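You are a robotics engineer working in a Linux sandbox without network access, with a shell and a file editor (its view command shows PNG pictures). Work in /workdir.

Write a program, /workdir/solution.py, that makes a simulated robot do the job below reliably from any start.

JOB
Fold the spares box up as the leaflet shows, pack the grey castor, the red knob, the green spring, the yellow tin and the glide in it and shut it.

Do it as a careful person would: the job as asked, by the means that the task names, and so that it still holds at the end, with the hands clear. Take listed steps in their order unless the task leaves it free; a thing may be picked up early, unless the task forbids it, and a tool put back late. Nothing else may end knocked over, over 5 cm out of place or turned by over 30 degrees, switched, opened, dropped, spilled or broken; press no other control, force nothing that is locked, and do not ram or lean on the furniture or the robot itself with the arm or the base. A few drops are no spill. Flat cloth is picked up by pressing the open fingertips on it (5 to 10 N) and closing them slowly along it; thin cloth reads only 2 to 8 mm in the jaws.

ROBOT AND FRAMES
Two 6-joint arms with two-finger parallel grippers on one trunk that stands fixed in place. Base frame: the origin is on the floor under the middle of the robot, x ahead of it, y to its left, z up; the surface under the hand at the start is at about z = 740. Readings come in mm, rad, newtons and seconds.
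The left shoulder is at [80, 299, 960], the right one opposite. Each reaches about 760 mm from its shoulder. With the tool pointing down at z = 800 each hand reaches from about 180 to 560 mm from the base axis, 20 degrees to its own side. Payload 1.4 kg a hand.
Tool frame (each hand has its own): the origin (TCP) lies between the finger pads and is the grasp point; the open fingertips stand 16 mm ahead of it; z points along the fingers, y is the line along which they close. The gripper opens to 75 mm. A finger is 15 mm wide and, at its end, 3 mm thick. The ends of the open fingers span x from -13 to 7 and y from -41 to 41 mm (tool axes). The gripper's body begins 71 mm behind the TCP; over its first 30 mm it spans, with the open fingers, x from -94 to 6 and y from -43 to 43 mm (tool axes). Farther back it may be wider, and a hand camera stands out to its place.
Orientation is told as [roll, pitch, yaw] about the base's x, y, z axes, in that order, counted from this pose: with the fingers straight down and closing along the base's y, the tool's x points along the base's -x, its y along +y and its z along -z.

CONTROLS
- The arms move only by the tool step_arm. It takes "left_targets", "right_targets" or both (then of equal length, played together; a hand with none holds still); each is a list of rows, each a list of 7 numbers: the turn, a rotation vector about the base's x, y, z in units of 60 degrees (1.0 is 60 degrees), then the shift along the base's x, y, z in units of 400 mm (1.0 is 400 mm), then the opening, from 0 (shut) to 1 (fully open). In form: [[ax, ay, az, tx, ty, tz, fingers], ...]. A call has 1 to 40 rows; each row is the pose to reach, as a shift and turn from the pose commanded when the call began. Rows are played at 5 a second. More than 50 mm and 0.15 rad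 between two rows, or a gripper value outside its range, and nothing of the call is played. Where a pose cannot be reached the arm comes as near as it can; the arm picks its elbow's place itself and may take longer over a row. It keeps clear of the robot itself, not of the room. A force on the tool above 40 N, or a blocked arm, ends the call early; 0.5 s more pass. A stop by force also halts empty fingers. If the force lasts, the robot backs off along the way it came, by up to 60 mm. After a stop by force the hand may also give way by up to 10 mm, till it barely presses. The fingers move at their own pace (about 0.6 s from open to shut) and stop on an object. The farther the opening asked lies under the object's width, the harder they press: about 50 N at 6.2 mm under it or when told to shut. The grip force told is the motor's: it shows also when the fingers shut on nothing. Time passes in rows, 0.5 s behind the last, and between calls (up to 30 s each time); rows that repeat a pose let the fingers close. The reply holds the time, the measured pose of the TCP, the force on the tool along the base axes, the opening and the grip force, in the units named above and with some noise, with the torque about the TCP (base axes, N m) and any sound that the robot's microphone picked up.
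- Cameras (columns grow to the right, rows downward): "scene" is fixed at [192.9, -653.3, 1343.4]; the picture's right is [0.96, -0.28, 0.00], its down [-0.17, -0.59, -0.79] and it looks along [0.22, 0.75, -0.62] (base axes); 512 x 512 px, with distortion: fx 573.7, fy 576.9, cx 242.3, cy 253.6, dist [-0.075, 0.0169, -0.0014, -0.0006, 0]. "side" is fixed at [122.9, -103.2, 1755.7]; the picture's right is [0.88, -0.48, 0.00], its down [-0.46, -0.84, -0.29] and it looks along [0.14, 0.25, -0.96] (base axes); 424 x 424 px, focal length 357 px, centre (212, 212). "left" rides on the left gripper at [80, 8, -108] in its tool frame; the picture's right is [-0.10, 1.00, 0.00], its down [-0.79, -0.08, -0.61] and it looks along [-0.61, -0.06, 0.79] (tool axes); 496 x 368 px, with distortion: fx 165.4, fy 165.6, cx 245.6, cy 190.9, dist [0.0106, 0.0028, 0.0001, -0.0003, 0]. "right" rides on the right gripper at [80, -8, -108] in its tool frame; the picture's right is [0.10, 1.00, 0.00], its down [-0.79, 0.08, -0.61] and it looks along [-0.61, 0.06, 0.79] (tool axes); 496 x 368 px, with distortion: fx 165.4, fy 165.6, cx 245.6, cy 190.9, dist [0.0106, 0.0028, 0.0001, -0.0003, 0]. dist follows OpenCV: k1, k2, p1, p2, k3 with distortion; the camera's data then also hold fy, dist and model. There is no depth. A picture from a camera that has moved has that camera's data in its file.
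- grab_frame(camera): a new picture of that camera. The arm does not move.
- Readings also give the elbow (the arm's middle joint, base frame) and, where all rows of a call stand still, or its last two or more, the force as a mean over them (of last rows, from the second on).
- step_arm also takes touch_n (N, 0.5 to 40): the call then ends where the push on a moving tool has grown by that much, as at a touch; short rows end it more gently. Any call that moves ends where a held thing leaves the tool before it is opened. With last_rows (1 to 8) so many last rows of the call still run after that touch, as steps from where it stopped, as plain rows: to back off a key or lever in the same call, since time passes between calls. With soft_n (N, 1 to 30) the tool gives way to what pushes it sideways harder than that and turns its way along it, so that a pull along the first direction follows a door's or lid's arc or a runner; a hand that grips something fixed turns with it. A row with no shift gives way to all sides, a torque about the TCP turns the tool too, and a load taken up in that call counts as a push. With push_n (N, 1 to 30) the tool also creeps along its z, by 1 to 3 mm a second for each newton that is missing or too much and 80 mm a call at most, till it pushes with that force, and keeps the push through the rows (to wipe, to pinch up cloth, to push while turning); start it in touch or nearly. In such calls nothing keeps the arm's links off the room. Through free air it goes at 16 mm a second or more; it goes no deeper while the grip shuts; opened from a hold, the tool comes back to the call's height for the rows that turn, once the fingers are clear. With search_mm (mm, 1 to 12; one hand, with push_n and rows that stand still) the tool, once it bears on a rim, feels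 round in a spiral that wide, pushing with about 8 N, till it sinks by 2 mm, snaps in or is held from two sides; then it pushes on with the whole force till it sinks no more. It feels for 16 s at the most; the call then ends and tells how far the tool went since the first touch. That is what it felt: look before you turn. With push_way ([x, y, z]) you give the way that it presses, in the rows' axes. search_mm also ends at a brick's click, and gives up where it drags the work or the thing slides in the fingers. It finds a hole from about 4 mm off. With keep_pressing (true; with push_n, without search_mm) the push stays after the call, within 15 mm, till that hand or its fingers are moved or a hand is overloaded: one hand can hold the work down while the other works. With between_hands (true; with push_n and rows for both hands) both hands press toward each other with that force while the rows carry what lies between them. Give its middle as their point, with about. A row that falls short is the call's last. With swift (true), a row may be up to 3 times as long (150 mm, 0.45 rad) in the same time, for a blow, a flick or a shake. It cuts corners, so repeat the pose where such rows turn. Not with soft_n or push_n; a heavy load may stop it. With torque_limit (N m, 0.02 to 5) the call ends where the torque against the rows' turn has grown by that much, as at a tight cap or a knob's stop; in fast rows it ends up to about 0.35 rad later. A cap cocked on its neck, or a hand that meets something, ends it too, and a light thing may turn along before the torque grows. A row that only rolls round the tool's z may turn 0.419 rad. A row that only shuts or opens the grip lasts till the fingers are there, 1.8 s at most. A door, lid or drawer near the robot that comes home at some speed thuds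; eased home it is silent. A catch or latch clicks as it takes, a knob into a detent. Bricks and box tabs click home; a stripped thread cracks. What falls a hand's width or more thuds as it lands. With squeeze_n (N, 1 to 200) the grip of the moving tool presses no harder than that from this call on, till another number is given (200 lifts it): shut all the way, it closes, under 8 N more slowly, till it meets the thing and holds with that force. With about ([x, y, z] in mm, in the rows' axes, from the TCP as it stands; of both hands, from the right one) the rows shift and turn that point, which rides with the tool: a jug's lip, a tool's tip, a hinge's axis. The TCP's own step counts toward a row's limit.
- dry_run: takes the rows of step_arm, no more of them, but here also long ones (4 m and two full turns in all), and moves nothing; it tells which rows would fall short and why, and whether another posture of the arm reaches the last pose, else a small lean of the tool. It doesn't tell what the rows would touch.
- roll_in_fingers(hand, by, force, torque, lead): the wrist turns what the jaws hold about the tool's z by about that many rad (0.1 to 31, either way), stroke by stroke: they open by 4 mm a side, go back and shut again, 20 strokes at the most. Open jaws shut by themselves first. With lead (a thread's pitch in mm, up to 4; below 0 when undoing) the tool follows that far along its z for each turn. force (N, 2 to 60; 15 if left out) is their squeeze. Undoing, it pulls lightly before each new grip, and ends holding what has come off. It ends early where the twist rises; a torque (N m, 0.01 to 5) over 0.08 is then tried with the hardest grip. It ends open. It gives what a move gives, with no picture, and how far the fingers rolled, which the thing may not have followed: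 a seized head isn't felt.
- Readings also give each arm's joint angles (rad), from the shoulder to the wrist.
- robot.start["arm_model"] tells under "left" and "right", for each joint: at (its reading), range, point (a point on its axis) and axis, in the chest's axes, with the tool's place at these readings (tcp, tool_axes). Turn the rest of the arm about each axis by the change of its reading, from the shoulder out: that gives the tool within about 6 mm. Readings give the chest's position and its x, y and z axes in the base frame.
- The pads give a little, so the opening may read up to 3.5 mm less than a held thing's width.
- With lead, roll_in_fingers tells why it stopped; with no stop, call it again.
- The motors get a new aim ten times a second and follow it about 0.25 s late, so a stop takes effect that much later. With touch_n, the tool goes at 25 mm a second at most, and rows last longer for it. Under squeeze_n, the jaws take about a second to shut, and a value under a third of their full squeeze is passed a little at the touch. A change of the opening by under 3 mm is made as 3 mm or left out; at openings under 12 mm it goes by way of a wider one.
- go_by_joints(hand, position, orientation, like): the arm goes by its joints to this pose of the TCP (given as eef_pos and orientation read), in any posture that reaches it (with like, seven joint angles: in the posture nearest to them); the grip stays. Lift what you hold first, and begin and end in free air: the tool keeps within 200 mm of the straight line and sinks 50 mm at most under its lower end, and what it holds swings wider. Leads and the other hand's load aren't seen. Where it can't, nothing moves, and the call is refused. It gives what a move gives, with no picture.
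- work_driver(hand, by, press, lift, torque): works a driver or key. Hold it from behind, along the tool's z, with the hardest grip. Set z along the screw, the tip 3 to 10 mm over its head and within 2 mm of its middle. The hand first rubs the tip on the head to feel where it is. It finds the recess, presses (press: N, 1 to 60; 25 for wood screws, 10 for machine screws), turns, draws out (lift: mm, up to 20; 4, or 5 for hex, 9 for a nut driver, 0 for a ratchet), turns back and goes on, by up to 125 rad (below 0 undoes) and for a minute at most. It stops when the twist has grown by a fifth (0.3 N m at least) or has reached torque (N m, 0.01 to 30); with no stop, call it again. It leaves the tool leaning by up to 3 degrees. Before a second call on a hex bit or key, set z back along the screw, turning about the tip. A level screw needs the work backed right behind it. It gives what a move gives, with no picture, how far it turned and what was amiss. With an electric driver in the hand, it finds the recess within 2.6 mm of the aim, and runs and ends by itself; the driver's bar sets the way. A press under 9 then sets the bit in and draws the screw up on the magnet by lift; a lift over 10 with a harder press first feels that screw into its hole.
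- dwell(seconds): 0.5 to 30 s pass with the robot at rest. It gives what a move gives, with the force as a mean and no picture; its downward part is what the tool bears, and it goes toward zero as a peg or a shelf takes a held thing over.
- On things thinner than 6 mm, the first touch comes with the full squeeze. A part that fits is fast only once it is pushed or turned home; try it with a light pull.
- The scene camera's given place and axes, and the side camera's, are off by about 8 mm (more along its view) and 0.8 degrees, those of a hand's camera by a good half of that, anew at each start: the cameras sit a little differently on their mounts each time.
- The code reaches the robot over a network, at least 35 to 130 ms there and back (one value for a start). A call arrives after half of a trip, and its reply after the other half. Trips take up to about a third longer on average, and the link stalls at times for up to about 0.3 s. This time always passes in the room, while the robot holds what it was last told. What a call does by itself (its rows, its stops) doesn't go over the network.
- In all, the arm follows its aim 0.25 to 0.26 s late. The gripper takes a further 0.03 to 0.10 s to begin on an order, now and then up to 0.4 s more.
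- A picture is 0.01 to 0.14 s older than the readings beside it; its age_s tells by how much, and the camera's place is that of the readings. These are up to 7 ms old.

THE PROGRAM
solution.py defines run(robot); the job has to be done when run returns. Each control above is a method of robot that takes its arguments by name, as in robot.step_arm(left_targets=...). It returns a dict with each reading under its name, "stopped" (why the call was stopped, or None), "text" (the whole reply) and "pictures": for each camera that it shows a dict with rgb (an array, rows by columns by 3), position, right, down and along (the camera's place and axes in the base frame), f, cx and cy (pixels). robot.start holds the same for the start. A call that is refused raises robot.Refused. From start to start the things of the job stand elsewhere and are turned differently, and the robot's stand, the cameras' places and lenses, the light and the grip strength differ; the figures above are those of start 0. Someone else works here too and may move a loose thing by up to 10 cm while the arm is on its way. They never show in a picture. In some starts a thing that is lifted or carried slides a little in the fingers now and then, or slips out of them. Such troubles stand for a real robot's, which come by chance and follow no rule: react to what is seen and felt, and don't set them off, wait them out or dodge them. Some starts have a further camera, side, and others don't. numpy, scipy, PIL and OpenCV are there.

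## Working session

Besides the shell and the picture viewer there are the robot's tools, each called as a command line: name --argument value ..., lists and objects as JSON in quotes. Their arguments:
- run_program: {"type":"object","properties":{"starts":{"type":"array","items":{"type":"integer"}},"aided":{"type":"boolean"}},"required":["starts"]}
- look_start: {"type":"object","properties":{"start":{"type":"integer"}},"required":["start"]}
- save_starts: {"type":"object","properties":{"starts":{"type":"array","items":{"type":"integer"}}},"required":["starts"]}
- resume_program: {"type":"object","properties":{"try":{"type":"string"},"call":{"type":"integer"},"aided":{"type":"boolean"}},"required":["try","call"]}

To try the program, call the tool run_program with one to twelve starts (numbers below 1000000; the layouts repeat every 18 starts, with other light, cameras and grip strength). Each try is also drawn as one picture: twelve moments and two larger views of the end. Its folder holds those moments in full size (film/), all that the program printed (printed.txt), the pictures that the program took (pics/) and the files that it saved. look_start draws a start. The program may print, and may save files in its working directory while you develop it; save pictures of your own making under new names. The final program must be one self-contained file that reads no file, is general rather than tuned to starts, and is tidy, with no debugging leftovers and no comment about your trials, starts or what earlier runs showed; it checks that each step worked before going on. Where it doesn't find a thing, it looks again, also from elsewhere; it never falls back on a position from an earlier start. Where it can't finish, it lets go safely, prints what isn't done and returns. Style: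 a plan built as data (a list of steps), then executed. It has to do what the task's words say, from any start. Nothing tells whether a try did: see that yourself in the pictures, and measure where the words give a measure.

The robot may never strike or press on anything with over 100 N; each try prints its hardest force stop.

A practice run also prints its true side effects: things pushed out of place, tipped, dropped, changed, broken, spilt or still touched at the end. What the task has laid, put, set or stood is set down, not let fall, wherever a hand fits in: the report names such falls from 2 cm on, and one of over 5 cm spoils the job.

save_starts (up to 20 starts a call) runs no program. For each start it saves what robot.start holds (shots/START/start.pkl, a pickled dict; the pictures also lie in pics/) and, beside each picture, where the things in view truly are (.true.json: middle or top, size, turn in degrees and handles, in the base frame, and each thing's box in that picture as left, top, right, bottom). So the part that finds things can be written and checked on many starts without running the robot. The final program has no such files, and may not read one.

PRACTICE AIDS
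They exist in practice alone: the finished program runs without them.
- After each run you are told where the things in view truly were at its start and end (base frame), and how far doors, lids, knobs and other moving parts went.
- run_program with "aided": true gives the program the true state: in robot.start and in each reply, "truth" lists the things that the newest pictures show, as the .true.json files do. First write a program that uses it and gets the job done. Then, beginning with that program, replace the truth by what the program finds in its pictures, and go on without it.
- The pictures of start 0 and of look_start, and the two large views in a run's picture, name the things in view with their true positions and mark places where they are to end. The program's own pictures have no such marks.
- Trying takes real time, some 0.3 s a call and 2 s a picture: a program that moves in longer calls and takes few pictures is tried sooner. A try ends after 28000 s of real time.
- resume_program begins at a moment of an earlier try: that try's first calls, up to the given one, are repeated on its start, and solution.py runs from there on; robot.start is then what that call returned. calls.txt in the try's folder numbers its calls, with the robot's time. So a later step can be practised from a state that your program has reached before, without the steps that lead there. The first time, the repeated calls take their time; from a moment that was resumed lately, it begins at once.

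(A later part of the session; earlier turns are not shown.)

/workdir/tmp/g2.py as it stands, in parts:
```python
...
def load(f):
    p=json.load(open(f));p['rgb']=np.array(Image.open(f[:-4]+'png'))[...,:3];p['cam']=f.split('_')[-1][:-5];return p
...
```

```bash
cd /workdir; cat tmp/g10.py; ls -la tmp/g10_*.pkl; cat tmp/sol_dev.py; cat dev/harness.py
```

```text
from g3 import *
W=pickle.load(open('/workdir/tmp/worlds.pkl','rb'))
out=[]
for d in sorted(glob.glob('/workdir/runs/06[678]_*'))[int(sys.argv[1])::2]:
    run=d.split('/')[-1];w=W[int(d.split('start')[1])%18]
    try:
        J=replay(run);got=[];J.seek=lambda n,l:got.extend(l);J.survey()
    except Exception as e: print(run,'x',e);continue
    sets=[got]
    if J.queue[:6]==[27,28,31,32,35,36]:
        more=J.views(J.MORE_VIEWS);J.fit(more);sets.append(got+more)
    for got in sets:
        hit={}
        for k,near in enumerate(blobs(got,J.obstacles)):
            lens=best_lens(got,near)
            for n,sp in J.spares.items():
                s,p=sp.match(lens,near,24,3*J.on_card(near))
                if p is None: continue
                on=[m for m,T in w['spares'].items() if gap(p,T)[0]<30]
                kind='true' if gap(p,w['spares'][n])[0]<9 else 'other' if on else 'none'
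                out.append((run,len(got),k,n,kind,s,*sp.extra[s],I(p[:2,3]),np.linalg.norm(near-p[:2,3])))
                if kind=='true': hit.setdefault(n,k)
        print(run,len(got),'%.2f'%min(J.shares),hit.values(),[n for n in J.spares if n not in hit],flush=True)
pickle.dump(out,open(f'g10_{sys.argv[1]}.pkl','wb'))
-rw-r--r-- 1 agent agent 120810 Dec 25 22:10 tmp/g10_0.pkl
-rw-r--r-- 1 agent agent 125595 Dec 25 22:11 tmp/g10_1.pkl
import sys; sys.path.insert(0,'/workdir/dev')
from harness import *
@brief
def run(robot):
    if robot.start['time_s']>1:
        J=Dev.resume(robot,'067_start50',611);J.work(first=13,last=13,tries=1)
    else:
        Dev(robot).work(limit=62)
import sys; sys.path.insert(0,'/workdir/src')
import pickle,glob,time,os,traceback
from h_job import *
np.set_printoptions(precision=1,suppress=True,linewidth=160)
def draw(lens,frames,scale=2):
    im=cv2.resize(np.clip(lens.image[...,::-1],0,255).astype('u1'),None,fx=scale,fy=scale,interpolation=cv2.INTER_CUBIC)
    P=edge_points(frames);P=P[P[:,2]>20];P=P[cast(frames,P/P[:,2:])>P[:,2]-1]
    for u in (lens.pixels(P) if len(P) else []): cv2.circle(im,tuple(np.clip(np.round((u+.5)*scale-.5),-9999,9999).astype(int)),1,(255,0,0),-1)
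    return im
SHORT=lambda k:k[11:].replace('left ','L').replace('right ','R').replace(' wall','').replace('wall ','').replace('lid ','').replace('front ear','fe').replace('back ear','be')
I=lambda v:np.round(v).astype(int)
yaw_of=lambda T:np.degrees(np.arctan2(T[1,0],T[0,0]))
class DevMixin:
    calls=0;truth={};verbose=True;now=0;echo=False;quiet=False;watch=None;seen={}
    def log(s,*a):
        if s.quiet: return
        t=' '.join(map(str,(s.calls,*a)))
        if s.echo: print(t)
        if s.echo!='only':
            with open('log.txt','a') as f: f.write(t+'\n')
    def call(s,control,**kw):
        r=getattr(s.robot,control)(**kw);s.calls+=1
        if 'truth' in r and control=='grab_frame':
            s.truth=dict(s.truth,**{t['name']:t for t in r['truth']})
        if control!='grab_frame':
            s.truth={}
            extra=[l for l in r['text'].split('\n') if l and not l.startswith(('time_s','left_','right_','chest','left joints allow','right joints allow','stops so far'))]
            if extra or r['stopped']: s.log('!!',str(r['stopped'])[:90],*([str(extra)[:230]] if not r['stopped'] else [(a,I(r[a+'_force']),np.round(r[a+'_joint angles'],2).tolist()) for a in ('left','right') if a in r['stopped']]))
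            s.now=r['time_s']
        return r
    def picture(s,arm):
        lens=super().picture(arm);lens.n=s.calls;return lens
    def adopt(s,lenses,share,belief,poses,least=0.45):
        x0=s.belief.x.copy();ok=super().adopt(lenses,share,belief,poses,least)
        for lens in lenses:
            V=inverse(lens.pose)@s.belief.box()
            cv2.imwrite(f'v{lens.n:03d}.jpg',draw(lens,{k:V@T for k,T in panel_frames(s.belief.folds()).items()}))
        s.log('  fit',ok,[l.n for l in lenses],'%.2f'%share,'d',(s.belief.x-x0)[:3]*[1,1,57.3]);return ok
    def chosen(s,stroke,hold=None,arms=None):
        t=time.time();c,ch=s.choose(stroke,hold,arms)
        s.log('choose',stroke.moves.__qualname__.split('.')[1],round(c,2),*((ch[0].name,ch[1],ch[2]) if ch else ()),f'{time.time()-t:.1f}s')
        if ch is None: raise NoRoom('no room for the hands')
        return ch
    def plan_carry(s,name,*a):
        t=time.time();c=super().plan_carry(name,*a);s.log('plan_carry',name,c[0].name,c[1],len(c[2].options),f'{time.time()-t:.1f}s');return c
    def route(s,arm,goal,opening):
        t=time.time();r=super().route(arm,goal,opening);t=time.time()-t
        if t>2.5 or r is None or getattr(s,'routes',0): s.log('route',arm.name,r and [(len(l),*I(chain(arm.side,l[-1])[2][:3,3]).tolist()) for l in r],f'{t:.1f}s')
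        return r
    def drive(s,*a,**k):
        n=s.calls;r=super().drive(*a,**k);s.log('  drive',round(a[3][0]),'->',round(r),'of',round(a[3][-1]),s.calls-n,'calls');return r
    def telling_views(s,arm,creases):
        t=time.time();r=super().telling_views(arm,creases);T=inverse(s.belief.box())@r[0];s.log('  view',arm.name,len(r),I(T[:3,3]),round(yaw_of(T@rigid(DOWN))),f'{time.time()-t:.1f}s');return r
    def effort(s,strokes,goal,without=()):
        c=super().effort(strokes,goal,without);s.efforts.append('%.0f,%.0f,%.0f:%.1f%s'%(*goal*[1,1,57.3],c,'*'*len(without)));return c
    def make_room(s,strokes,easy):
        s.efforts=[];t=time.time()
        try: super().make_room(strokes,easy)
        finally: s.log('room',len(s.efforts),*(s.efforts if len(s.efforts)<7 else s.efforts[:3]+s.efforts[-3:]),f'{time.time()-t:.0f}s')
    def pick(s,names,strokes,easy):
        s.efforts=[];t=time.time();n=super().pick(names,strokes,easy);s.log('pick',n,*s.efforts[:4],f'{time.time()-t:.0f}s');return n
    def shift_box(s,way):
        s.log('shift',*[I(w*[1,1,57.3]) for w in way]);super().shift_box(way)
    def slide(s,way):
        s.log('slide');super().slide(way)
    def set_aside(s,name,*a):
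        s.log('aside',name);super().set_aside(name,*a)
    def sight(s,arm,name):
        match=Spare.match;sc=[]
        def spy(sp,lens,*a,**k):
            r=match(sp,lens,*a,**k);sc.append('%.2f'%r[0]);cv2.imwrite(f's{lens.n:03d}.jpg',np.clip(lens.image[...,::-1],0,255).astype('u1'));return r
        Spare.match=spy
        try: d=super().sight(arm,name)
        finally: Spare.match=match;s.log('  score',*sc)
        s.log('  sight',name,'%.1f'%d,s.spare_error(name));return d
    def spare_error(s,name):
        t=s.truth.get(name+' wheels' if 'castor' in name else name);b=s.truth.get('spares box');p=s.spares[name].pose
        if p is None: return 'none'
        o=f'{I(p[:2,3])}/{yaw_of(p):.0f}'
        if t: o+=f" true {I(t['centre'])}"
        if name in s.truth: o+=f"/{(s.truth[name]['yaw']+90):.0f} tilt {s.truth[name]['tilt']}"
        return o
    def inspect(s,guesses=()):
        try: return super().inspect(guesses)
        finally: s.log('B',s.believed());s.log('T',s.true('scene',*['side']*('side' in s.robot.start['pictures'])) if s.aided else '')
    def turn_ear(s,*a):
        super().turn_ear(*a);s.log('B',s.believed());s.log('T',s.true('scene',*['side']*('side' in s.robot.start['pictures']),'left','right') if s.aided else '')
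    def check_load(s,arm,name):
        s.log('  load',arm.width);super().check_load(arm,name)
    @property
    def aided(s): return 'truth' in s.robot.start
    def true(s,*cams):
        for c in cams*s.aided: s.call('grab_frame',camera=c)
        T=dict(s.truth);b=T.get('spares box',{})
        for side in ('left','right'):
            e=T.get(f'spares box {side} front ear',T.get(f'spares box {side} back ear'))
            if b and e and f'spares box {side} side' not in T:
                p=spin(2,-rad(b['yaw']))@(np.array(e['centre'])-b['centre'])
                if abs(e['now'])<5: T[f'spares box {side} side~']={'now':np.degrees(np.arctan2(p[2],abs(p[0])-96.6))}
        return ' '.join(map(str,[*I(b.get('centre',[0,0])[:2]),b.get('yaw'),*(['tilt',b['tilt']] if b.get('tilt') else []),*[f"{SHORT(k)}={t['now']:.0f}" for k,t in sorted(T.items()) if k.startswith('spares') and 'now' in t and abs(t['now'])>=.8]]))
    def believed(s):
        x=s.belief.x;return f'{x[0]:.0f} {x[1]:.0f} {np.degrees(x[2]):.1f} '+' '.join(sorted(f"{SHORT('spares box '+k)}={v:.0f}" for k,v in s.belief.folds().items() if abs(v)>1.8))
    def note(s,what,arm):
        B=s.belief.box()
        s.log(what,I(apply(inverse(B)@arm.pose(),arm.at)),'plan',I(apply(inverse(B)@arm.plan,arm.at)),'w%.1f'%arm.width,I(B[:3,:3].T@arm.push[:3]),'F',I(-B[:3,:3].T@arm.force),s.true(arm.name,'scene') if what[0]=='*' else s.true('scene') if what[0]=='#' else '')
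    def save(s):
        d={k:v for k,v in s.__dict__.items() if k!='robot'};pickle.dump(d,open(f'state{s.calls}.pkl','wb'))
    @classmethod
    def resume(cls,robot,run,call):
        s=cls.__new__(cls);s.__dict__=pickle.load(open(glob.glob(f'/workdir/runs/{run}*/state{call}.pkl')[0],'rb'));s.robot=robot;[a.__dict__.setdefault('mishaps',[]) for a in s.arms];s.belief.__dict__.setdefault('tips',{n:([],[]) for n in Belief.ARM});return s
    def work(s,first=None,last=99,tries=99,limit=999,stop=(0,1)):
        t0=time.time()
        for k in range(getattr(s,'step',0) if first is None else first,min(last+1,len(PLAN))):
            step=PLAN[k];s.step=k;s.save();s.log('=====',k,step.what,'t=%.0f'%s.now,'real=%.0f'%(time.time()-t0))
            for _ in range(min(tries,step.tries)):
                try:
                    if getattr(s,step.action.__name__)(*step.arguments): break
                except Exception as e:
                    s.log('TROUBLE' if isinstance(e,Trouble) else 'CRASH',str(e)[:70],[f'{x.name}:{x.lineno}' for x in traceback.extract_tb(e.__traceback__)][1:6])
                    try: s.recover()
                    except Exception as e: s.log('TROUBLE again',e,[f'{x.name}:{x.lineno}' for x in traceback.extract_tb(e.__traceback__)][1:6])
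                if time.time()-t0>limit*60: break
            else:
                s.log('FAILED');print('failed at',k,step.what)
                if k in stop: break
            if time.time()-t0>limit*60: s.log('TIMEUP');print('time up at',k);break
            if k==0:
                for n in s.spares: s.log(n,s.spare_error(n))
        s.step=k+1;s.save();s.let_go();s.log('END','t=%.0f'%s.now,'real=%.0f'%(time.time()-t0),'cpu=%.0f'%time.process_time(),s.true('scene'))
class Dev(DevMixin,Job): pass
class Fake:
    """offline robot: goes where it is told"""
    class Refused(Exception): pass
    def __init__(s):
        s.start={'pictures':pickle.load(open('/workdir/shots/0/start.pkl','rb'))['pictures']}
        for n,side in (('left',1),('right',-1)):
            s.start.update({n+'_orientation':[0,0,0],n+'_eef_pos':[300,320*side,946],n+'_force':[0,0,0],n+'_width':75})
class Trace:
    """plays a few moves at a time and logs both hands"""
    every=1;tracing=False;cam='scene'
    def follow(s,arm,moves,holder=None):
        if not s.tracing: return super().follow(arm,moves,holder)
        for k in range(0,len(moves),s.every):
            super().follow(arm,moves[k:k+s.every],holder);s.play(**getattr(s,'opts',{}))
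            B=s.belief.box();tip=lambda a:apply(inverse(B)@a.pose(),a.at);bead=lambda a:apply(a.foot(a.calibration),arm_beads(a.side,a.bent_joints()+a.calibration[:6],a.width))
            m=moves[k:k+s.every][-1];o=s.other(arm)
            s.log([round(v) for v in m.folds.values()],I(tip(arm)),I(tip(arm)-apply(inverse(B)@arm.plan,arm.at)),'w%.0f'%arm.width,'F',I(-B[:3,:3].T@arm.force),I(B[:3,:3].T@arm.push[:3]),*(('H',I(tip(o)),I(-B[:3,:3].T@o.force),'g%.0f'%arm_gap(bead(arm),bead(o)[None])[0]) if o.push.any() else ()),s.true(s.cam if s.cam else arm.name).replace('.0',''))
class TDev(Trace,Dev): pass
def brief(f):
    def g(robot):
        try: f(robot)
        except Exception as e:
            print('EXC',repr(e)[:200],[f'{x.name}:{x.lineno}' for x in traceback.extract_tb(e.__traceback__)][1:9])
    return g
```

```bash
cd /workdir/tmp; cat > g11.py <<'E'
import pickle,numpy as np
o=pickle.load(open('g10_0.pkl','rb'))+pickle.load(open('g10_1.pkl','rb'))
names=sorted({r[3] for r in o})
for n in names:
    print(n)
    for kind in ('true','other','none'):
        R=[r for r in o if r[3]==n and r[4]==kind and r[5]>0.45]
        if not R: continue
        a=np.array([r[5:8] for r in R],float)
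        print('  ',kind,len(R),'score',np.percentile(a[:,0],[0,10,50,90,100]).round(2),'fine',np.percentile(a[:,1],[0,10,50,90,100]).round(2),'ratio',np.percentile(a[:,2],[0,10,50,90,100]).round(2))
print()
for r in sorted([r for r in o if r[4]=='none' and r[5]>0.56],key=lambda r:-r[5])[:40]: print(r[:4],np.round(r[5:8],2),r[8],round(r[9]))
print()
for r in sorted([r for r in o if r[4]=='true' and r[5]<0.7],key=lambda r:r[5])[:40]: print(r[:4],np.round(r[5:8],2),r[8],round(r[9]))
E
python3 g11.py
```

```text
glide
   true 33 score [0.73 0.76 0.82 0.9  0.92] fine [0.43 0.52 0.61 0.69 0.79] ratio [0.73 0.76 0.84 0.96 1.09]
   other 11 score [0.45 0.46 0.48 0.55 0.58] fine [0.05 0.06 0.14 0.17 0.25] ratio [0.73 0.76 0.81 1.16 1.26]
   none 58 score [0.45 0.46 0.5  0.59 0.62] fine [-0.01  0.03  0.11  0.18  0.21] ratio [0.06 0.26 0.63 1.05 1.26]
green spring
   true 31 score [0.8  0.85 0.87 0.9  0.9 ] fine [0.42 0.48 0.53 0.65 0.66] ratio [0.69 0.71 0.78 0.85 1.  ]
   none 1 score [0.47 0.47 0.47 0.47 0.47] fine [0.14 0.14 0.14 0.14 0.14] ratio [0.5 0.5 0.5 0.5 0.5]
grey castor
   true 31 score [0.54 0.7  0.81 0.89 0.9 ] fine [0.56 0.65 0.75 0.79 0.83] ratio [0.57 0.58 0.62 0.68 0.73]
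   other 39 score [0.45 0.49 0.56 0.67 0.72] fine [0.05 0.1  0.24 0.28 0.37] ratio [0.59 0.65 0.73 0.94 1.03]
   none 34 score [0.45 0.46 0.52 0.62 0.65] fine [0.07 0.07 0.12 0.25 0.28] ratio [0.31 0.39 0.76 1.03 1.2 ]
red knob
   true 32 score [0.85 0.87 0.88 0.9  0.91] fine [0.4  0.42 0.5  0.64 0.68] ratio [0.73 0.78 0.82 0.87 0.88]
yellow tin
   true 33 score [0.66 0.83 0.87 0.9  0.91] fine [0.2  0.51 0.64 0.8  0.83] ratio [0.81 0.84 0.94 1.   1.06]

('067_start45', 6, 11, 'grey castor') [0.65 0.07 0.8 ] [177 210] 21
('068_start71', 6, 12, 'grey castor') [0.64 0.08 0.74] [176 214] 24
('068_start71', 12, 13, 'grey castor') [0.64 0.08 0.74] [176 214] 24
('068_start58', 6, 10, 'glide') [0.62 0.19 0.56] [430 642] 27
('067_start49', 6, 3, 'grey castor') [0.62 0.17 1.03] [210 492] 13
('068_start62', 6, 12, 'glide') [0.62 0.13 0.66] [222 636] 24
('068_start69', 6, 9, 'glide') [0.62 0.14 1.09] [210 623] 18
('068_start66', 6, 12, 'grey castor') [0.62 0.09 0.71] [179 207] 24
('068_start71', 6, 9, 'glide') [0.61 0.08 0.83] [198 594] 22
('067_start42', 6, 11, 'glide') [0.61 0.17 0.55] [546 542] 27
('067_start43', 6, 9, 'glide') [0.6  0.14 0.48] [514 547] 25
('068_start69', 6, 12, 'glide') [0.59 0.07 0.76] [207 618] 23
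('067_start52', 6, 12, 'glide') [0.58 0.08 0.7 ] [246 628] 6
('068_start59', 6, 11, 'glide') [0.58 0.16 0.56] [404 642] 27
('067_start39', 6, 9, 'grey castor') [0.58 0.14 0.38] [188 376] 18
('068_start57', 6, 11, 'grey castor') [0.57 0.1  0.41] [187 376] 18
('068_start57', 6, 6, 'glide') [0.57 0.13 0.59] [407 642] 30
('067_start52', 6, 10, 'grey castor') [0.57 0.13 0.6 ] [244 418] 11
('067_start45', 6, 12, 'glide') [0.57 0.13 0.48] [519 546] 25
('067_start52', 6, 11, 'glide') [ 0.57 -0.01  0.33] [226 592] 22
('068_start58', 6, 9, 'grey castor') [0.57 0.1  0.77] [184 215] 30
('068_start69', 6, 10, 'glide') [0.57 0.11 0.94] [154 199] 25

('068_start65', 6, 7, 'grey castor') [0.54 0.69 0.62] [ 225 -202] 17
('067_start38', 6, 1, 'yellow tin') [0.66 0.2  0.98] [383 406] 4
('068_start68', 6, 3, 'grey castor') [0.68 0.75 0.68] [ 224 -403] 13
('068_start54', 6, 5, 'grey castor') [0.7  0.79 0.65] [ 225 -252] 12
('067_start46', 6, 3, 'grey castor') [0.7  0.77 0.68] [ 225 -403] 14
```

```bash
cd /workdir; cat src/e_move.py src/h_job.py
```

```text
from e_find import *
# ---------------------------------------------------------------- holding, sliding and carrying

SHUT = np.vstack([FINGER, FINGER * [1, -1, 1, 1]])
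FLOOR = 2 * HALF
INSIDE = np.array([[-80, -52], [80, 63]])  # the part of the floor that wings and flap leave free
LAYOUTS = [{'grey castor': (-33 * s, 22, 70 + 50 * s), 'red knob': (0, -28, 0), 'green spring': (55 * s, -28, 0),
            'yellow tin': (37 * s, 34, 0), 'glide': (-55 * s, -27, 0)} for s in (1, -1)]  # x, y and turn of each in the box
LEANS = (-10, 5, 20, 32, 44)
HANDY = np.array([405, -15])               # where the arms get at all sides of the box


def stands_out(R, direction, depth=12):
    """How far the last `depth` mm of the shut fingers stand out from their tip in this direction."""
    near = SHUT[SHUT[:, 2] > TIP[2] - depth]
    way = times(np.swapaxes(R, -1, -2), direction)
    return np.max(way @ (near[:, :3] - TIP).T + near[:, 3], -1)


def clear(move, offset, **more):
    """A waypoint beside another, with no push."""
    return replace(move, pose=rigid(p=offset) @ move.pose, force=np.zeros(3), torque=np.zeros(3), **more)


def stations(way, step):
    """Places (x, y, yaw) of the box along a way, about `step` apart."""
    legs = [np.linspace(a, b, int(np.linalg.norm((b - a) * [1, 1, 250]) / step) + 2)[1:] for a, b in zip(way, way[1:])]
    return np.vstack([way[0], *legs])


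class Mover(Finder):
    """Strokes that hold the card down, slide it, and carry the spares."""

    handled = None

    def lying(self):
        """The panels that lie on the table, or nearly."""
        return tuple(name for name, T in panel_frames(self.belief.folds()).items() if T[2, 2] > 0.9)

    def holding(self, xs, ys, best, on_wall=False, leans=(-28, 0, 28), way=(), folds={}):
        """Shut fingers press the card down at one of these places, if they can near `best`, and lead it along `way`."""
        touches = (*FRONT, *FRONT_EARS, 'lid', 'flap') if on_wall else self.lying()

        def moves(arm, options):
            x, y, yaw, lean_x, lean_y = options.T
            R, box = hand(yaw, lean_x, lean_y), self.belief.box()
            low = FLOOR + WALL * on_wall + stands_out(R, -UP)
            over = [Move(box @ place(R, vec(x, y, low + z)), step=20, folds=folds, touches=touches * (z < 20))
                    for z in (70, 12, 0)]
            down, press = replace(over[2], force=-11 * UP, step=3, pause=1), arm.firmest(over[2].pose)
            cost = np.hypot(lean_x, lean_y) / 80 + on_wall * np.cos(rad(yaw)) ** 2 / 2
            if len(way):
                return [*over[:2], replace(down, cost=cost),
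                        *[replace(down, pose=flat_pose(*to) @ inverse(box) @ down.pose, box=flat_pose(*to)) for to in way[1:]]]
            return [*over[:2], down, replace(over[2], force=vec(0, 0, -press), cost=cost + (19 - press) / 5)]

        def mismatch(options, work):
            return np.hypot(*(options[:, :2] - best(work)).T) / 80

        options, frames = grid(xs, ys, range(-135, 181, 45), (-20, 0, 20), leans), panel_frames(self.belief.folds())
        off_card = np.min([card_distance(options[:, :3] * [1, 1, 0], name, frames[name]) for name in self.lying()], 0)
        return Stroke(options[(off_card < 2) | on_wall], moves, mismatch)

    def chosen(self, stroke, hold=None, arms=None):
        choice = self.choose(stroke, hold, arms)[1]
        if choice is None:
            raise NoRoom('no room for the hands')
        return choice

    def begin(self, stroke, hold=None):
        """Choose a stroke, take hold, look from its first pose; returns the arm, its moves and the holder."""
        arm, option, held = self.chosen(stroke, hold)
        holder = self.other(arm) if hold else None
        if holder:
            first = hold.moves(holder, held)[0]
            self.travel(holder, first.pose, 0).wait(1)
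            self.play()
            self.look(holder)
            *down, press = hold.moves(holder, held)
            self.follow(holder, down)
            self.play()
            self.note('hold', holder)
            holder.go(holder.pose(), press.push())
            self.play()
            self.belief.loosen(4)
        else:
            self.park(self.other(arm))
        first = stroke.moves(arm, option)[0]
        self.travel(arm, first.pose, first.opening).wait(1)
        self.play()
        self.look(arm)
        return arm, stroke.moves(arm, option), holder

    def end(self, holder, slack=4):
        if holder:
            holder.rise(18)
            self.play()
        self.belief.loosen(slack)

    def pinch(self, names, options, height, folds={}):
        """Poses in the box frame with the pads on both faces of a panel, the tips this far from its crease.

        An option is the panel's number among the names, the place along its crease, the hand's flip and its lean.
        """
        number, along, flip, lean = options
        frames = panel_frames(self.belief.folds() | folds)
        F = np.array([frames[name] @ crease_frame(name) for name in names])[np.int32(number)] @ rigid(spin(1, np.pi / 2))
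        return F @ place(spin(0, rad(lean)) @ hand(90 * flip), vec(0, along, height))

    def dragging(self, way):
        """A standing side wall is pinched at its top and the box is led along a way of places (x, y, yaw)."""
        standing = [name for name in SIDES if 65 < self.belief.folds()[name] < 105]

        def moves(arm, options):
            def move(box, height, opening=3, **more):
                return Move(box @ self.pinch(standing, options.T, WALL - 20 + height), opening, touches=standing, box=box,
                            grip=3 * (opening == 3), **more)

            start, *places = [self.belief.box(), *[flat_pose(*to) for to in way[1:]]]
            return [move(start, 60, 36, cost=abs(options.T[1]) / 100 + abs(options.T[3]) / 60), move(start, 0, 36, step=12),
                    move(start, 0, pause=3), move(start, 3), *[move(to, 3, step=10) for to in places],
                    move(places[-1], 0, pause=2), move(places[-1], 0, 24, pause=2), move(places[-1], 70, 24, pause=1)]

        return Stroke(grid(range(len(standing)), (-35, 0, 35), (-1, 1), (-30, -15, 0, 15, 30)), moves) if standing else None

    def shift_box(self, way):
        """Drag the box along a way by a wall, or if none can be held, slide it under the fingertips."""
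        stroke = self.dragging(way)
        if stroke is None or self.choose(stroke)[1] is None:
            return self.slide(way)
        arm, moves, _ = self.begin(stroke)
        self.follow(arm, moves[1:3])
        self.play()
        if arm.width < 1.0:
            raise Trouble('the side wall is not in the fingers')
        self.follow(arm, moves[3:-2])
        self.belief.expect(Belief.PLACE, way[-1], [7, 7, 0.05])
        self.play()
        self.note('*dragged', arm)
        self.follow(arm, moves[-2:])
        self.play()
        self.look(arm)

    def slide(self, way):
        """Both hands press on the card, far apart, and lead it along a way of places (x, y, yaw)."""
        front = self.holding((-35, 0, 35), (-105, -35), None, way=way)
        lid = self.holding((-35, 0, 35), (170, 215), lambda work: (0, 215), way=way)
        arm, option, held = self.chosen(front, lid)
        strokes = {arm: (front, option), self.other(arm): (lid, held)}
        for arm, (stroke, option) in strokes.items():
            self.travel(arm, stroke.moves(arm, option)[0].pose, 0).wait(1)
            self.play()
        for arm in strokes:
            self.look(arm)
        for arm, (stroke, option) in strokes.items():
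            self.follow(arm, stroke.moves(arm, option)[:3])
        self.play()
        grips = {arm: inverse(self.belief.box()) @ arm.pose() for arm in strokes}
        pulls = {arm: np.zeros(2) for arm in strokes}
        for station in [*stations([self.belief.x[Belief.PLACE], *way[1:]], 10)[1:], *[way[-1]] * 3]:
            for arm, grip in grips.items():
                arm.go(flat_pose(*station) @ grip, [*pulls[arm], -11]).wait(1)
            self.level()
            self.play()
            for arm, pull in pulls.items():
                pulls[arm] = capped(pull + 0.55 * arm.force_for(arm.lag() * [1, 1, 0])[:2], 13)
                self.note('slide', arm)
        for arm in strokes:
            arm.go(arm.pose(), -9 * UP).rise(18)
        self.play()
        self.belief.expect(Belief.PLACE, way[-1], [10, 10, 0.05])
        self.inspect()

    def card_points(self, places):
        """Points round the card's panels with the box at each of these places."""
        return apply(flat_pose(*np.transpose(places))[:, None], edge_points(panel_frames(self.belief.folds()))[::5])

    def way_to(self, goal):
        """A way for the box that keeps it off the leaflet and the shelf, or None."""
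        start = self.belief.x[Belief.PLACE]
        nearer = [min(start[0], goal[0]) - back for back in (0, 25)]
        for via in [[], *[[np.r_[x, start[1:]]] for x in nearer], *[[np.r_[x, start[1:]], np.r_[x, goal[1:]]] for x in nearer]]:
            points = self.card_points(stations([start, *via, goal], 12))
            room = np.min([solid_distance(points, planes).min(1) for planes in [SHELF - [0, 0, 0, -4], *self.obstacles]], 0)
            if room[-1] > 14 and room.min() > min(room[0] - 0.5, 12):
                return [start, *via, goal]
        return None

    def near_card(self, way, wanted=30):
        """The spares on the table that the card would come close to on this way, or leave less room than wanted."""
        points = self.card_points(stations(way, 15))
        room = np.r_[np.full(len(points) - 1, 16), wanted]
        return [name for name, spare in self.spares.items()
                if name not in self.packed and (spare.distance(points).min(1) < room).any()]

    def effort(self, strokes, goal, without=()):
        """What the strokes would cost with the box at this place and these spares out of the way."""
        trial = copy.copy(self)
        trial.belief, trial.spares = copy.deepcopy(self.belief), {k: v for k, v in self.spares.items() if k not in without}
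        trial.belief.x[Belief.PLACE] = goal
        return strokes(trial) + max(self.first_edge + 50 - goal[0], 0) / 20  # the base stays where table was seen

    def make_room(self, strokes, easy):
        """Slide the box, and set spares aside, unless the strokes (a function that rates them) are easy as things lie."""
        for _ in range(3):
            cost = self.effort(strokes, self.belief.x[Belief.PLACE]) - 0.6
            if cost < easy:
                return
            self.place_leaflet()
            cost, way, blocking = self.better_place(strokes, cost, easy)
            if way is None:
                return
            for name in blocking:
                self.set_aside(name, way, self.spares[name].pose[:3, 3])
            if len(way) > 1:
                self.shift_box([self.belief.x[Belief.PLACE], *way[1:]])
            easy = max(easy, cost) + 0.3

    def pick(self, names, strokes, easy):
        """The first of these panels whose strokes are easy as things lie, or else the easiest, with room made for it."""
        costs = {}
        for name in names:
            costs[name] = self.effort(functools.partial(strokes, name=name), self.belief.x[Belief.PLACE])
            if costs[name] - 0.6 < easy:
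                return name
        name = min(costs, key=costs.get)
        self.make_room(functools.partial(strokes, name=name), easy)
        return name

    def better_place(self, strokes, cost, easy):
        """What the strokes cost at a better place for the box, the way there, and the spares that are in that way."""
        here, best, tried = self.belief.x[Belief.PLACE], (cost, None, ()), 0
        straight = np.pi * np.round(here[2] / np.pi)
        goals = grid(range(325, 446, 20), HANDY[1] + np.arange(-120, 121, 40), straight + rad([-22, -14, -7, 0, 7, 14, 22]))
        odd = (np.linalg.norm((goals - [*HANDY, straight]) / [50, 150, 0.6], axis=1)
               + np.linalg.norm((goals - here) / [500, 500, 2], axis=1))
        ways = itertools.islice(filter(None, map(self.way_to, goals[np.argsort(odd)])), 24)
        for way, wanted in itertools.chain([([here], 30)], zip(ways, itertools.cycle([30] * 7 + [100])), [([here], 100)]):
            blocking = self.near_card(way, wanted)
            if len(way) == 1 and not blocking:
                continue
            cost, tried = self.effort(strokes, way[-1], blocking) + 0.2 * len(blocking), tried + 1
            if cost < best[0]:
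                best = cost, way, blocking
            if best[0] < easy + tried / 12:
                break
        return best

    def taking(self, name):
        """A spare is gripped from above and lifted; an option is the hand's yaw on it and its lean."""
        spare = self.spares[name]

        def moves(arm, options):
            yaw, lean = options.T
            wide = min(spare.width + 36, OPEN)

            def move(height, opening, **more):
                return Move(shift(0, 0, height) @ spare.pose @ spare.grasp(yaw, lean), opening, touches=(name,), **more)

            cost = abs(lean - 10) / 50 + np.minimum(abs(np.sin(rad(yaw))) * 2, 0.8) * bool(spare.period)
            return [move(70, OPEN, cost=cost), move(40, wide, pause=1), move(0, wide, step=8, pause=1),
                    move(0, spare.width, grip=OPEN, pause=5), move(60, spare.width, grip=OPEN, step=15)]

        return Stroke(grid(spare.grips or range(0, 360, 20), LEANS), moves)

    def setting(self, name, goals, costs):
        """A spare is set down; an option is the grasp and the number of one of these poses."""
        spare = self.spares[name]

        def moves(arm, options):
            yaw, lean, goal = options.T

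            def move(height, free=0, **more):
                pose = shift(0, 0, height) @ goals[np.int32(goal)] @ spare.grasp(yaw, lean)
                return Move(pose, spare.width + free, grip=OPEN * (free == 0), touches=(name,), **more)

            return [move(75, cost=costs[np.int32(goal)]), move(12, step=12), move(0, force=-1.5 * UP, step=3, pause=2),
                    move(0, 9, pause=3), move(70, 9, step=12)]

        return Stroke(grid(spare.grips or [0], LEANS, range(len(goals))), moves)

    def plan_carry(self, name, taking, setting, slack):
        """The arm and grasp with which a spare is taken and set down most easily, and the ways to set it down then.

        To do both with one grasp may cost `slack` more than to do each in the easiest way.
        """
        best, choice, apart = np.inf, None, np.full(2, np.inf)
        for arm in self.arms:
            (takes, costs, _), (sets, set_costs, _) = (self.rate(arm, s.moves(arm, s.options)) for s in (taking, setting))
            apart = np.minimum(apart, [costs.min(initial=np.inf), set_costs.min(initial=np.inf)])
            for grasp, cost in zip(taking.options[takes], costs):
                same = (setting.options[sets, :2] == grasp * [bool(self.spares[name].period), 1]).all(1)
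< truncated lines 293-324 >
...elf.follow(arm, taking.moves(arm, grasp)[1:2])
            self.play()
            if self.sight(arm, name) < tolerance:
                break
        else:
            raise Trouble(f'the {name} does not stay where it is seen')
        self.handled, (_, above, down, grip, lift) = name, taking.moves(arm, grasp)
        self.follow(arm, [above, down])
        self.play()
        self.note('down', arm)
        if arm.lag()[2] < -9:
            raise Trouble(f'the fingers do not get down beside the {name}')
        self.bear(arm, name, [grip], squeeze_n=30)
        arm.load, arm.bulk = down, 26.0
        self.bear(arm, name, [lift])
        option = self.chosen(setting, arms=[arm])[1]
        self.travel(arm, setting.moves(arm, option)[0].pose).wait(2)
        self.bear(arm, name, [])
        self.fit([self.picture(arm)])
        moves = setting.moves(arm, option)
        self.bear(arm, name, moves[:3])
        self.note('*set', arm)
        if arm.lag()[2] < -14:
            raise Trouble(f'the {name} does not get down')
        spare.pose = rigid(p=-arm.lag() * [1, 1, 0]) @ goals[int(option[2])]
        arm.load, arm.bulk = None, 0.0
        self.follow(arm, moves[3:])
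        self.play(squeeze_n=UNLIMITED)
        self.handled = None
        return arm

    def bear(self, arm, name, moves, **options):
        self.follow(arm, moves)
        self.play(**options)
        self.check_load(arm, name)

    def check_load(self, arm, name):
        if not -8 < arm.width - self.spares[name].width < 14:
            raise Trouble(f'the {name} is not in the fingers')

    def set_aside(self, name, way, near):
        """Carry a spare to a free place near this point that is well clear of the box's way."""
        spare, last = self.spares[name], way[-1]
        places = np.array([*stations(way, 15), [*HANDY, np.pi * np.round(last[2] / np.pi)]])
        before_front = apply(flat_pose(*places[-2:].T), [0, -235, 0])
        card = np.vstack([self.card_points(places).reshape(-1, 3)[::3], before_front])
        spots = grid(np.arange(max(self.first_edge + 20, 240), 570, 20), self.middle + np.arange(-520, 521, 20), [TABLE + 10])
        room = [np.linalg.norm(spots[:, None] - card, axis=-1).min(1) - 15,
                *[solid_distance(spots, planes) - 30 for planes in self.obstacles],
                *[other.distance(spots) for other in self.spares.values() if other is not spare]]
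        cost = np.linalg.norm(spots - near, axis=1) / 150 + np.exp((65 - np.min(room, 0)) / 12)
        best = np.argsort(cost)[:8]
        x, y, yaw = np.r_[tuple(np.c_[spots[best, :2], np.full(len(best), a)] for a in rad(np.arange(0, 360, 45)))].T
        self.sight(self.carry(name, flat_pose(x, y, yaw), np.tile(cost[best], 8)), name)

    def places_in_box(self, name, reach, step):
        """Poses for a spare within reach of its slot in either layout, and how much is wrong with each."""
        spare, box, poses, costs = self.spares[name], self.belief.box(), [], []
        shifts = np.arange(-reach, reach + 1, step)
        offsets = grid(shifts, shifts, (-15, 0, 15) if spare.period and reach < 20 else range(0, 360, 30))
        for layout in LAYOUTS:
            x, y, yaw = (layout[name] + offsets).T
            pose = box @ rigid(spin(2, rad(yaw)), vec(x, y, FLOOR))
            centres, radii = apply(pose[:, None], spare.balls * [1, 1, 0]), spare.balls[:, 2]
            local = apply(inverse(box), centres)[..., :2]
            room = [np.minimum(local - INSIDE[0], INSIDE[1] - local).min(-1) + 6,
                    *[self.spares[other].distance(centres) for other in self.packed]]
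            astray = sum(np.linalg.norm(self.spares[other].pose[:2, 3] - apply(box, vec(*layout[other][:2], 0))[:2])
                         for other in self.packed)
            poses.append(pose)
            costs.append(np.hypot(*offsets.T[:2]) / 12 + np.exp((4 - (np.min(room, 0) - radii).min(1)) / 2) + astray / 30
                         + bool(spare.period) * 20 * np.sin(np.pi * offsets[:, 2] / 360) ** 2)
        poses, costs = np.vstack(poses), np.hstack(costs)
        best = np.argsort(costs)[:min(np.sum(costs < costs.min() + 2 + reach / 8), 200 if spare.period else 900)]
        return poses[best], costs[best]

    def pack(self, name):
        """Set a spare down in its slot, by way of a handier place if that helps, or else wherever it fits."""
        spare = self.spares[name]
        for reach, step, slack in ((5, 5, 1.2), (5, 5, 1.2), (15, 5, np.inf), (120, 8, np.inf)):
            try:
                self.carry(name, *self.places_in_box(name, reach, step), slack)
                return self.packed.append(name)
            except NoRoom:
                if self.handled or reach > 15:
                    raise
            if not spare.relayed:
                spare.relayed = True
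                self.set_aside(name, [self.belief.x[Belief.PLACE]], vec(self.belief.x[0], spare.pose[1, 3], TABLE))

    def in_box(self, name):
        spare = self.spares[name]
        centres = apply(inverse(self.belief.box()) @ spare.pose, spare.balls * [1, 1, 0])[:, :2]
        return (np.minimum(centres - INSIDE[0], INSIDE[1] + [0, 10] - centres).min(1) - spare.balls[:, 2]).min() > -6
from g_lid import *
# ---------------------------------------------------------------- the job


def guesses(angles):
    return [dict(zip(angles, row)) for row in grid(*angles.values())]


class Job(Lidder):
    """The steps of the plan. Each does the next thing that its goal still needs and says whether the goal is met."""

    doubts = in_the_way = ()
    surveyed = False

    def angle(self, name):
        return self.belief.folds()[name]

    def short_of(self, names, least):
        return sorted((name for name in names if self.angle(name) < least), key=lambda name: self.angle(name) < 7)

    def check(self):
        self.inspect(self.doubts)

    def find_things(self):
        self.survey()
        self.surveyed = True
        return True

    def stand_up(self, names, over, least):
        """Fold flaps so far over that they spring back to at least this angle."""
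        def strokes(job, name):
            cost = job.choose(job.cracking(name))[0] if job.angle(name) < 7 else 0
            job.belief.expect_folds({name: max(job.angle(name), 14)}, 1)
            return cost if cost == np.inf else cost / 2 + job.choose(job.folding_over(name, over), job.holding_for(name))[0]

        if self.short_of(names, least):
            name = self.pick(self.short_of(names, least), strokes, 2.9)
            rest, ears = self.angle(name), [ear for ear in EARS if PANELS[ear].parent == name]
            angle = min(max(over, rest + 78), 172)
            self.doubts = [guesses({name: np.arange(0, 42 if rest < 7 else rest_after(angle) + 9, 5)}),
                           *[guesses({ear: range(-45, 1, 5)}) for ear in ears]]
            if rest < 7:
                self.crack(name)
            else:
                self.fold_over(name, angle)
            self.check()
        return not self.short_of(names, least)

    def loosen_front(self):
        """Tip the front's free edge off the table while there is room for that."""
        self.make_room(lambda job: job.choose(job.cracking('inner'))[0], 1.5)
        self.doubts = [[{'top': a, 'inner': a * 0.6} for a in range(0, 20, 2)]]
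        self.crack('inner')
        self.check()
        return self.angle('top') + self.angle('inner') / 2 > 4

    def ear_turn(self, name):
        """The cost of turning an ear in, in one go or two, and how far to turn it first."""
        rest, hold = self.angle(name), self.holding_anywhere()
        best = self.choose(self.turning_ear(name, 162), hold)[0] - 0.5, 162
        for first in (90, 130, 55) if best[0] > 2.4 and rest < 15 else ():
            cost = self.choose(self.turning_ear(name, first), hold)[0]
            if cost < best[0]:
                self.belief.x[Belief.FOLDS[CREASES.index(name)]] = rest_after(first)
                best = min(best, (max(cost, self.choose(self.turning_ear(name, 162), hold)[0]), first))
                self.belief.x[Belief.FOLDS[CREASES.index(name)]] = rest
        return best

    def turn_ears_in(self, names):
        if self.short_of(names, 80):
            name = self.pick(self.short_of(names, 80), lambda job, name: job.ear_turn(name)[0], 2.9)
            self.doubts = [guesses({name: range(-45, 94, 8)})]
            self.turn_ear(name, self.ear_turn(name)[1])
        return not self.short_of(names, 80)

    def build_front(self):
        self.make_room(lambda job: job.choose(job.rolling_front(), job.holding_base())[0], 2.4)
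        self.doubts = [[dict(zip(FRONT, (front, *bends))) for front in range(0, 60, 8)
                        for bends in ((8, 5), (22, 8), (36, 14), (46, 32), (68, 32), (55, 64))]]
        if not self.rolled():
            self.clicks = 0
        if self.clicks or self.roll_front():
            for along in (0, -50, 50):
                self.press_top(along, -71)
                if self.clicks:
                    break
        self.check()
        return self.clicks > 0 and self.rolled()

    def lid_work(self):
        """The cost of the hardest stroke that is still to be made with the lid."""
        costs = []
        if self.angle('back') + self.angle('lid') < 14:
            costs.append(self.choose(self.lifting_lid(), self.tray_hold())[0])
            self.belief.expect_folds({'back': 20}, 1)
        if self.angle('back') < 35 and sum(costs) < np.inf:
            costs.append(self.choose(self.swinging_lid(22, 28), self.tray_hold())[0])
            self.belief.expect_folds({'back': 44, 'lid': 6}, 1)
        if sum(costs) < np.inf:
            costs.append(self.choose(self.lid_swing(), self.wall_hold())[0])
        return max(costs)

    def stand_back(self):
        if not self.turn_ears_in(self.in_the_way):
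            return False
        self.make_room(Job.lid_work, 3)
        before, self.doubts = self.angle('back'), [guesses({'back': range(0, 70, 5), 'lid': range(0, 43, 7)})]
        if before + self.angle('lid') < 14:
            self.lift_lid()
        elif before < 35:
            self.raise_back()
        self.check()
        if self.angle('back') < min(before + 8, 35):  # an ear that has swung out blocks the wall
            self.in_the_way = BACK_EARS
            self.belief.expect_folds(dict.fromkeys(BACK_EARS, 78), 1)
        return self.angle('back') > 35

    def put_in(self, name):
        self.doubts = ()
        if self.handled:
            self.find_again()
        if name not in self.packed:
            self.pack(name)
        return name in self.packed

    def close_up(self):
        self.doubts = [guesses({'back': range(0, 91, 10), 'lid': range(0, 61, 10), 'flap': (25, 55)})
                       + guesses({'back': [90], 'lid': (72, 79, 86), 'flap': [95]})]
        if self.angle('back') + self.angle('lid') < 160:
            self.make_room(Job.lid_work, 3.5)
            self.shut_lid()
            self.check()
        if self.angle('back') + self.angle('lid') > 160:
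            self.press_top(0, -45)
            self.check()
        return self.angle('back') + self.angle('lid') > 174

    def let_go(self):
        """Set down what is carried, take the hands off the work and draw them back."""
        for arm in self.arms:
            arm.rows = []
            if arm.load and arm.width > 4:
                self.travel(arm, shift(0, 0, 60) @ arm.load.pose).go(arm.load.pose, step=8).wait(2)
                self.play()
            arm.load, arm.bulk = None, 0.0
            arm.go(arm.pose()).wait(3, min(arm.width + 20, OPEN) if arm.width > 1 else 0)
        self.play(squeeze_n=UNLIMITED)
        for arm in 2 * sorted(self.arms, key=lambda arm: -arm.plan[2, 3]):
            try:
                self.back_off(arm)
            except Trouble as trouble:
                print(f'backing off: {trouble}')
        for arm in sorted(self.arms, key=lambda arm: arm.side * arm.plan[1, 3]):
            self.park(arm)

    def back_off(self, arm):
        """A short move, upwards if it can, that gains most room from the work and the other arm."""
        ways = grid((-30, 0, 30), (-30, 0, 30), (0, 20, 45))
        q = arm.joints(rigid(p=ways * np.linspace(0.25, 1, 4)[:, None, None]) @ arm.plan)
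        room = np.array([self.clearances(arm, each, arm.width) for each in q])
        cost = np.exp(-np.clip(room, -4, 3)).sum((0, 2)) + np.linalg.norm(ways - 20 * UP, axis=1) / 200
        arm.go(rigid(p=ways[cost.argmin()]) @ arm.plan, step=10)
        self.play()

    def recover(self):
        """After a trouble: hands off, and a fresh look at the box and the spares."""
        for arm in self.arms:
            if gap(arm.plan, arm.home)[0] > 25:
                arm.mishaps.append(arm.q)
        self.let_go()
        if self.surveyed:
            self.belief.loosen(6)
            self.check()
        if self.handled:
            self.find_again()

    def find_again(self):
        """Look for the spare that was last handled or missed."""
        lenses = self.views(self.FIRST_VIEWS)
        self.fit(lenses)
        self.seek([self.handled], lenses)
        if self.angle('front') > 80 and self.in_box(self.handled):
            self.packed.append(self.handled)
        self.handled = None


@dataclass
class Step:
    what: str
    action: callable
    arguments: tuple = ()
    tries: int = 5


PLAN = [Step('find the blank and the spares', Job.find_things),
        Step('fold the side walls up', Job.stand_up, (SIDES, 152, 84), 12),
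        Step('lift the edge of the front', Job.loosen_front),
        Step('turn the four ears in', Job.turn_ears_in, (EARS,), 14),
        Step('raise the front and roll the inner wall in till its tabs click', Job.build_front, tries=7),
        Step('fold the wings up', Job.stand_up, (WINGS, 168, 87), 12),
        Step('fold the flap up', Job.stand_up, (('flap',), 108, 48), 7),
        Step('raise the back wall', Job.stand_back, tries=10),
        *[Step(f'pack the {name}', Job.put_in, (name,), 7) for name in ('grey castor', 'red knob', 'green spring', 'yellow tin', 'glide')],
        Step('shut the lid', Job.close_up)]


def perform(job, step):
    """Work at a step until its goal is met; says whether it was."""
    for _ in range(step.tries):
        try:
            if step.action(job, *step.arguments):
                return True
        except Trouble as trouble:
            print(f'{step.what}: {trouble}')
            try:
                job.recover()
            except Trouble as again:
                print(f'looking again: {again}')
    return False


def run(robot):
    job = Job(robot)
    for number, step in enumerate(PLAN):
        if not perform(job, step):
            print('Not done: ' + '; '.join(step.what for step in PLAN[number:]))
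            break
    try:
        job.let_go()
    except Trouble as trouble:
        print(f'drawing back: {trouble}')
```

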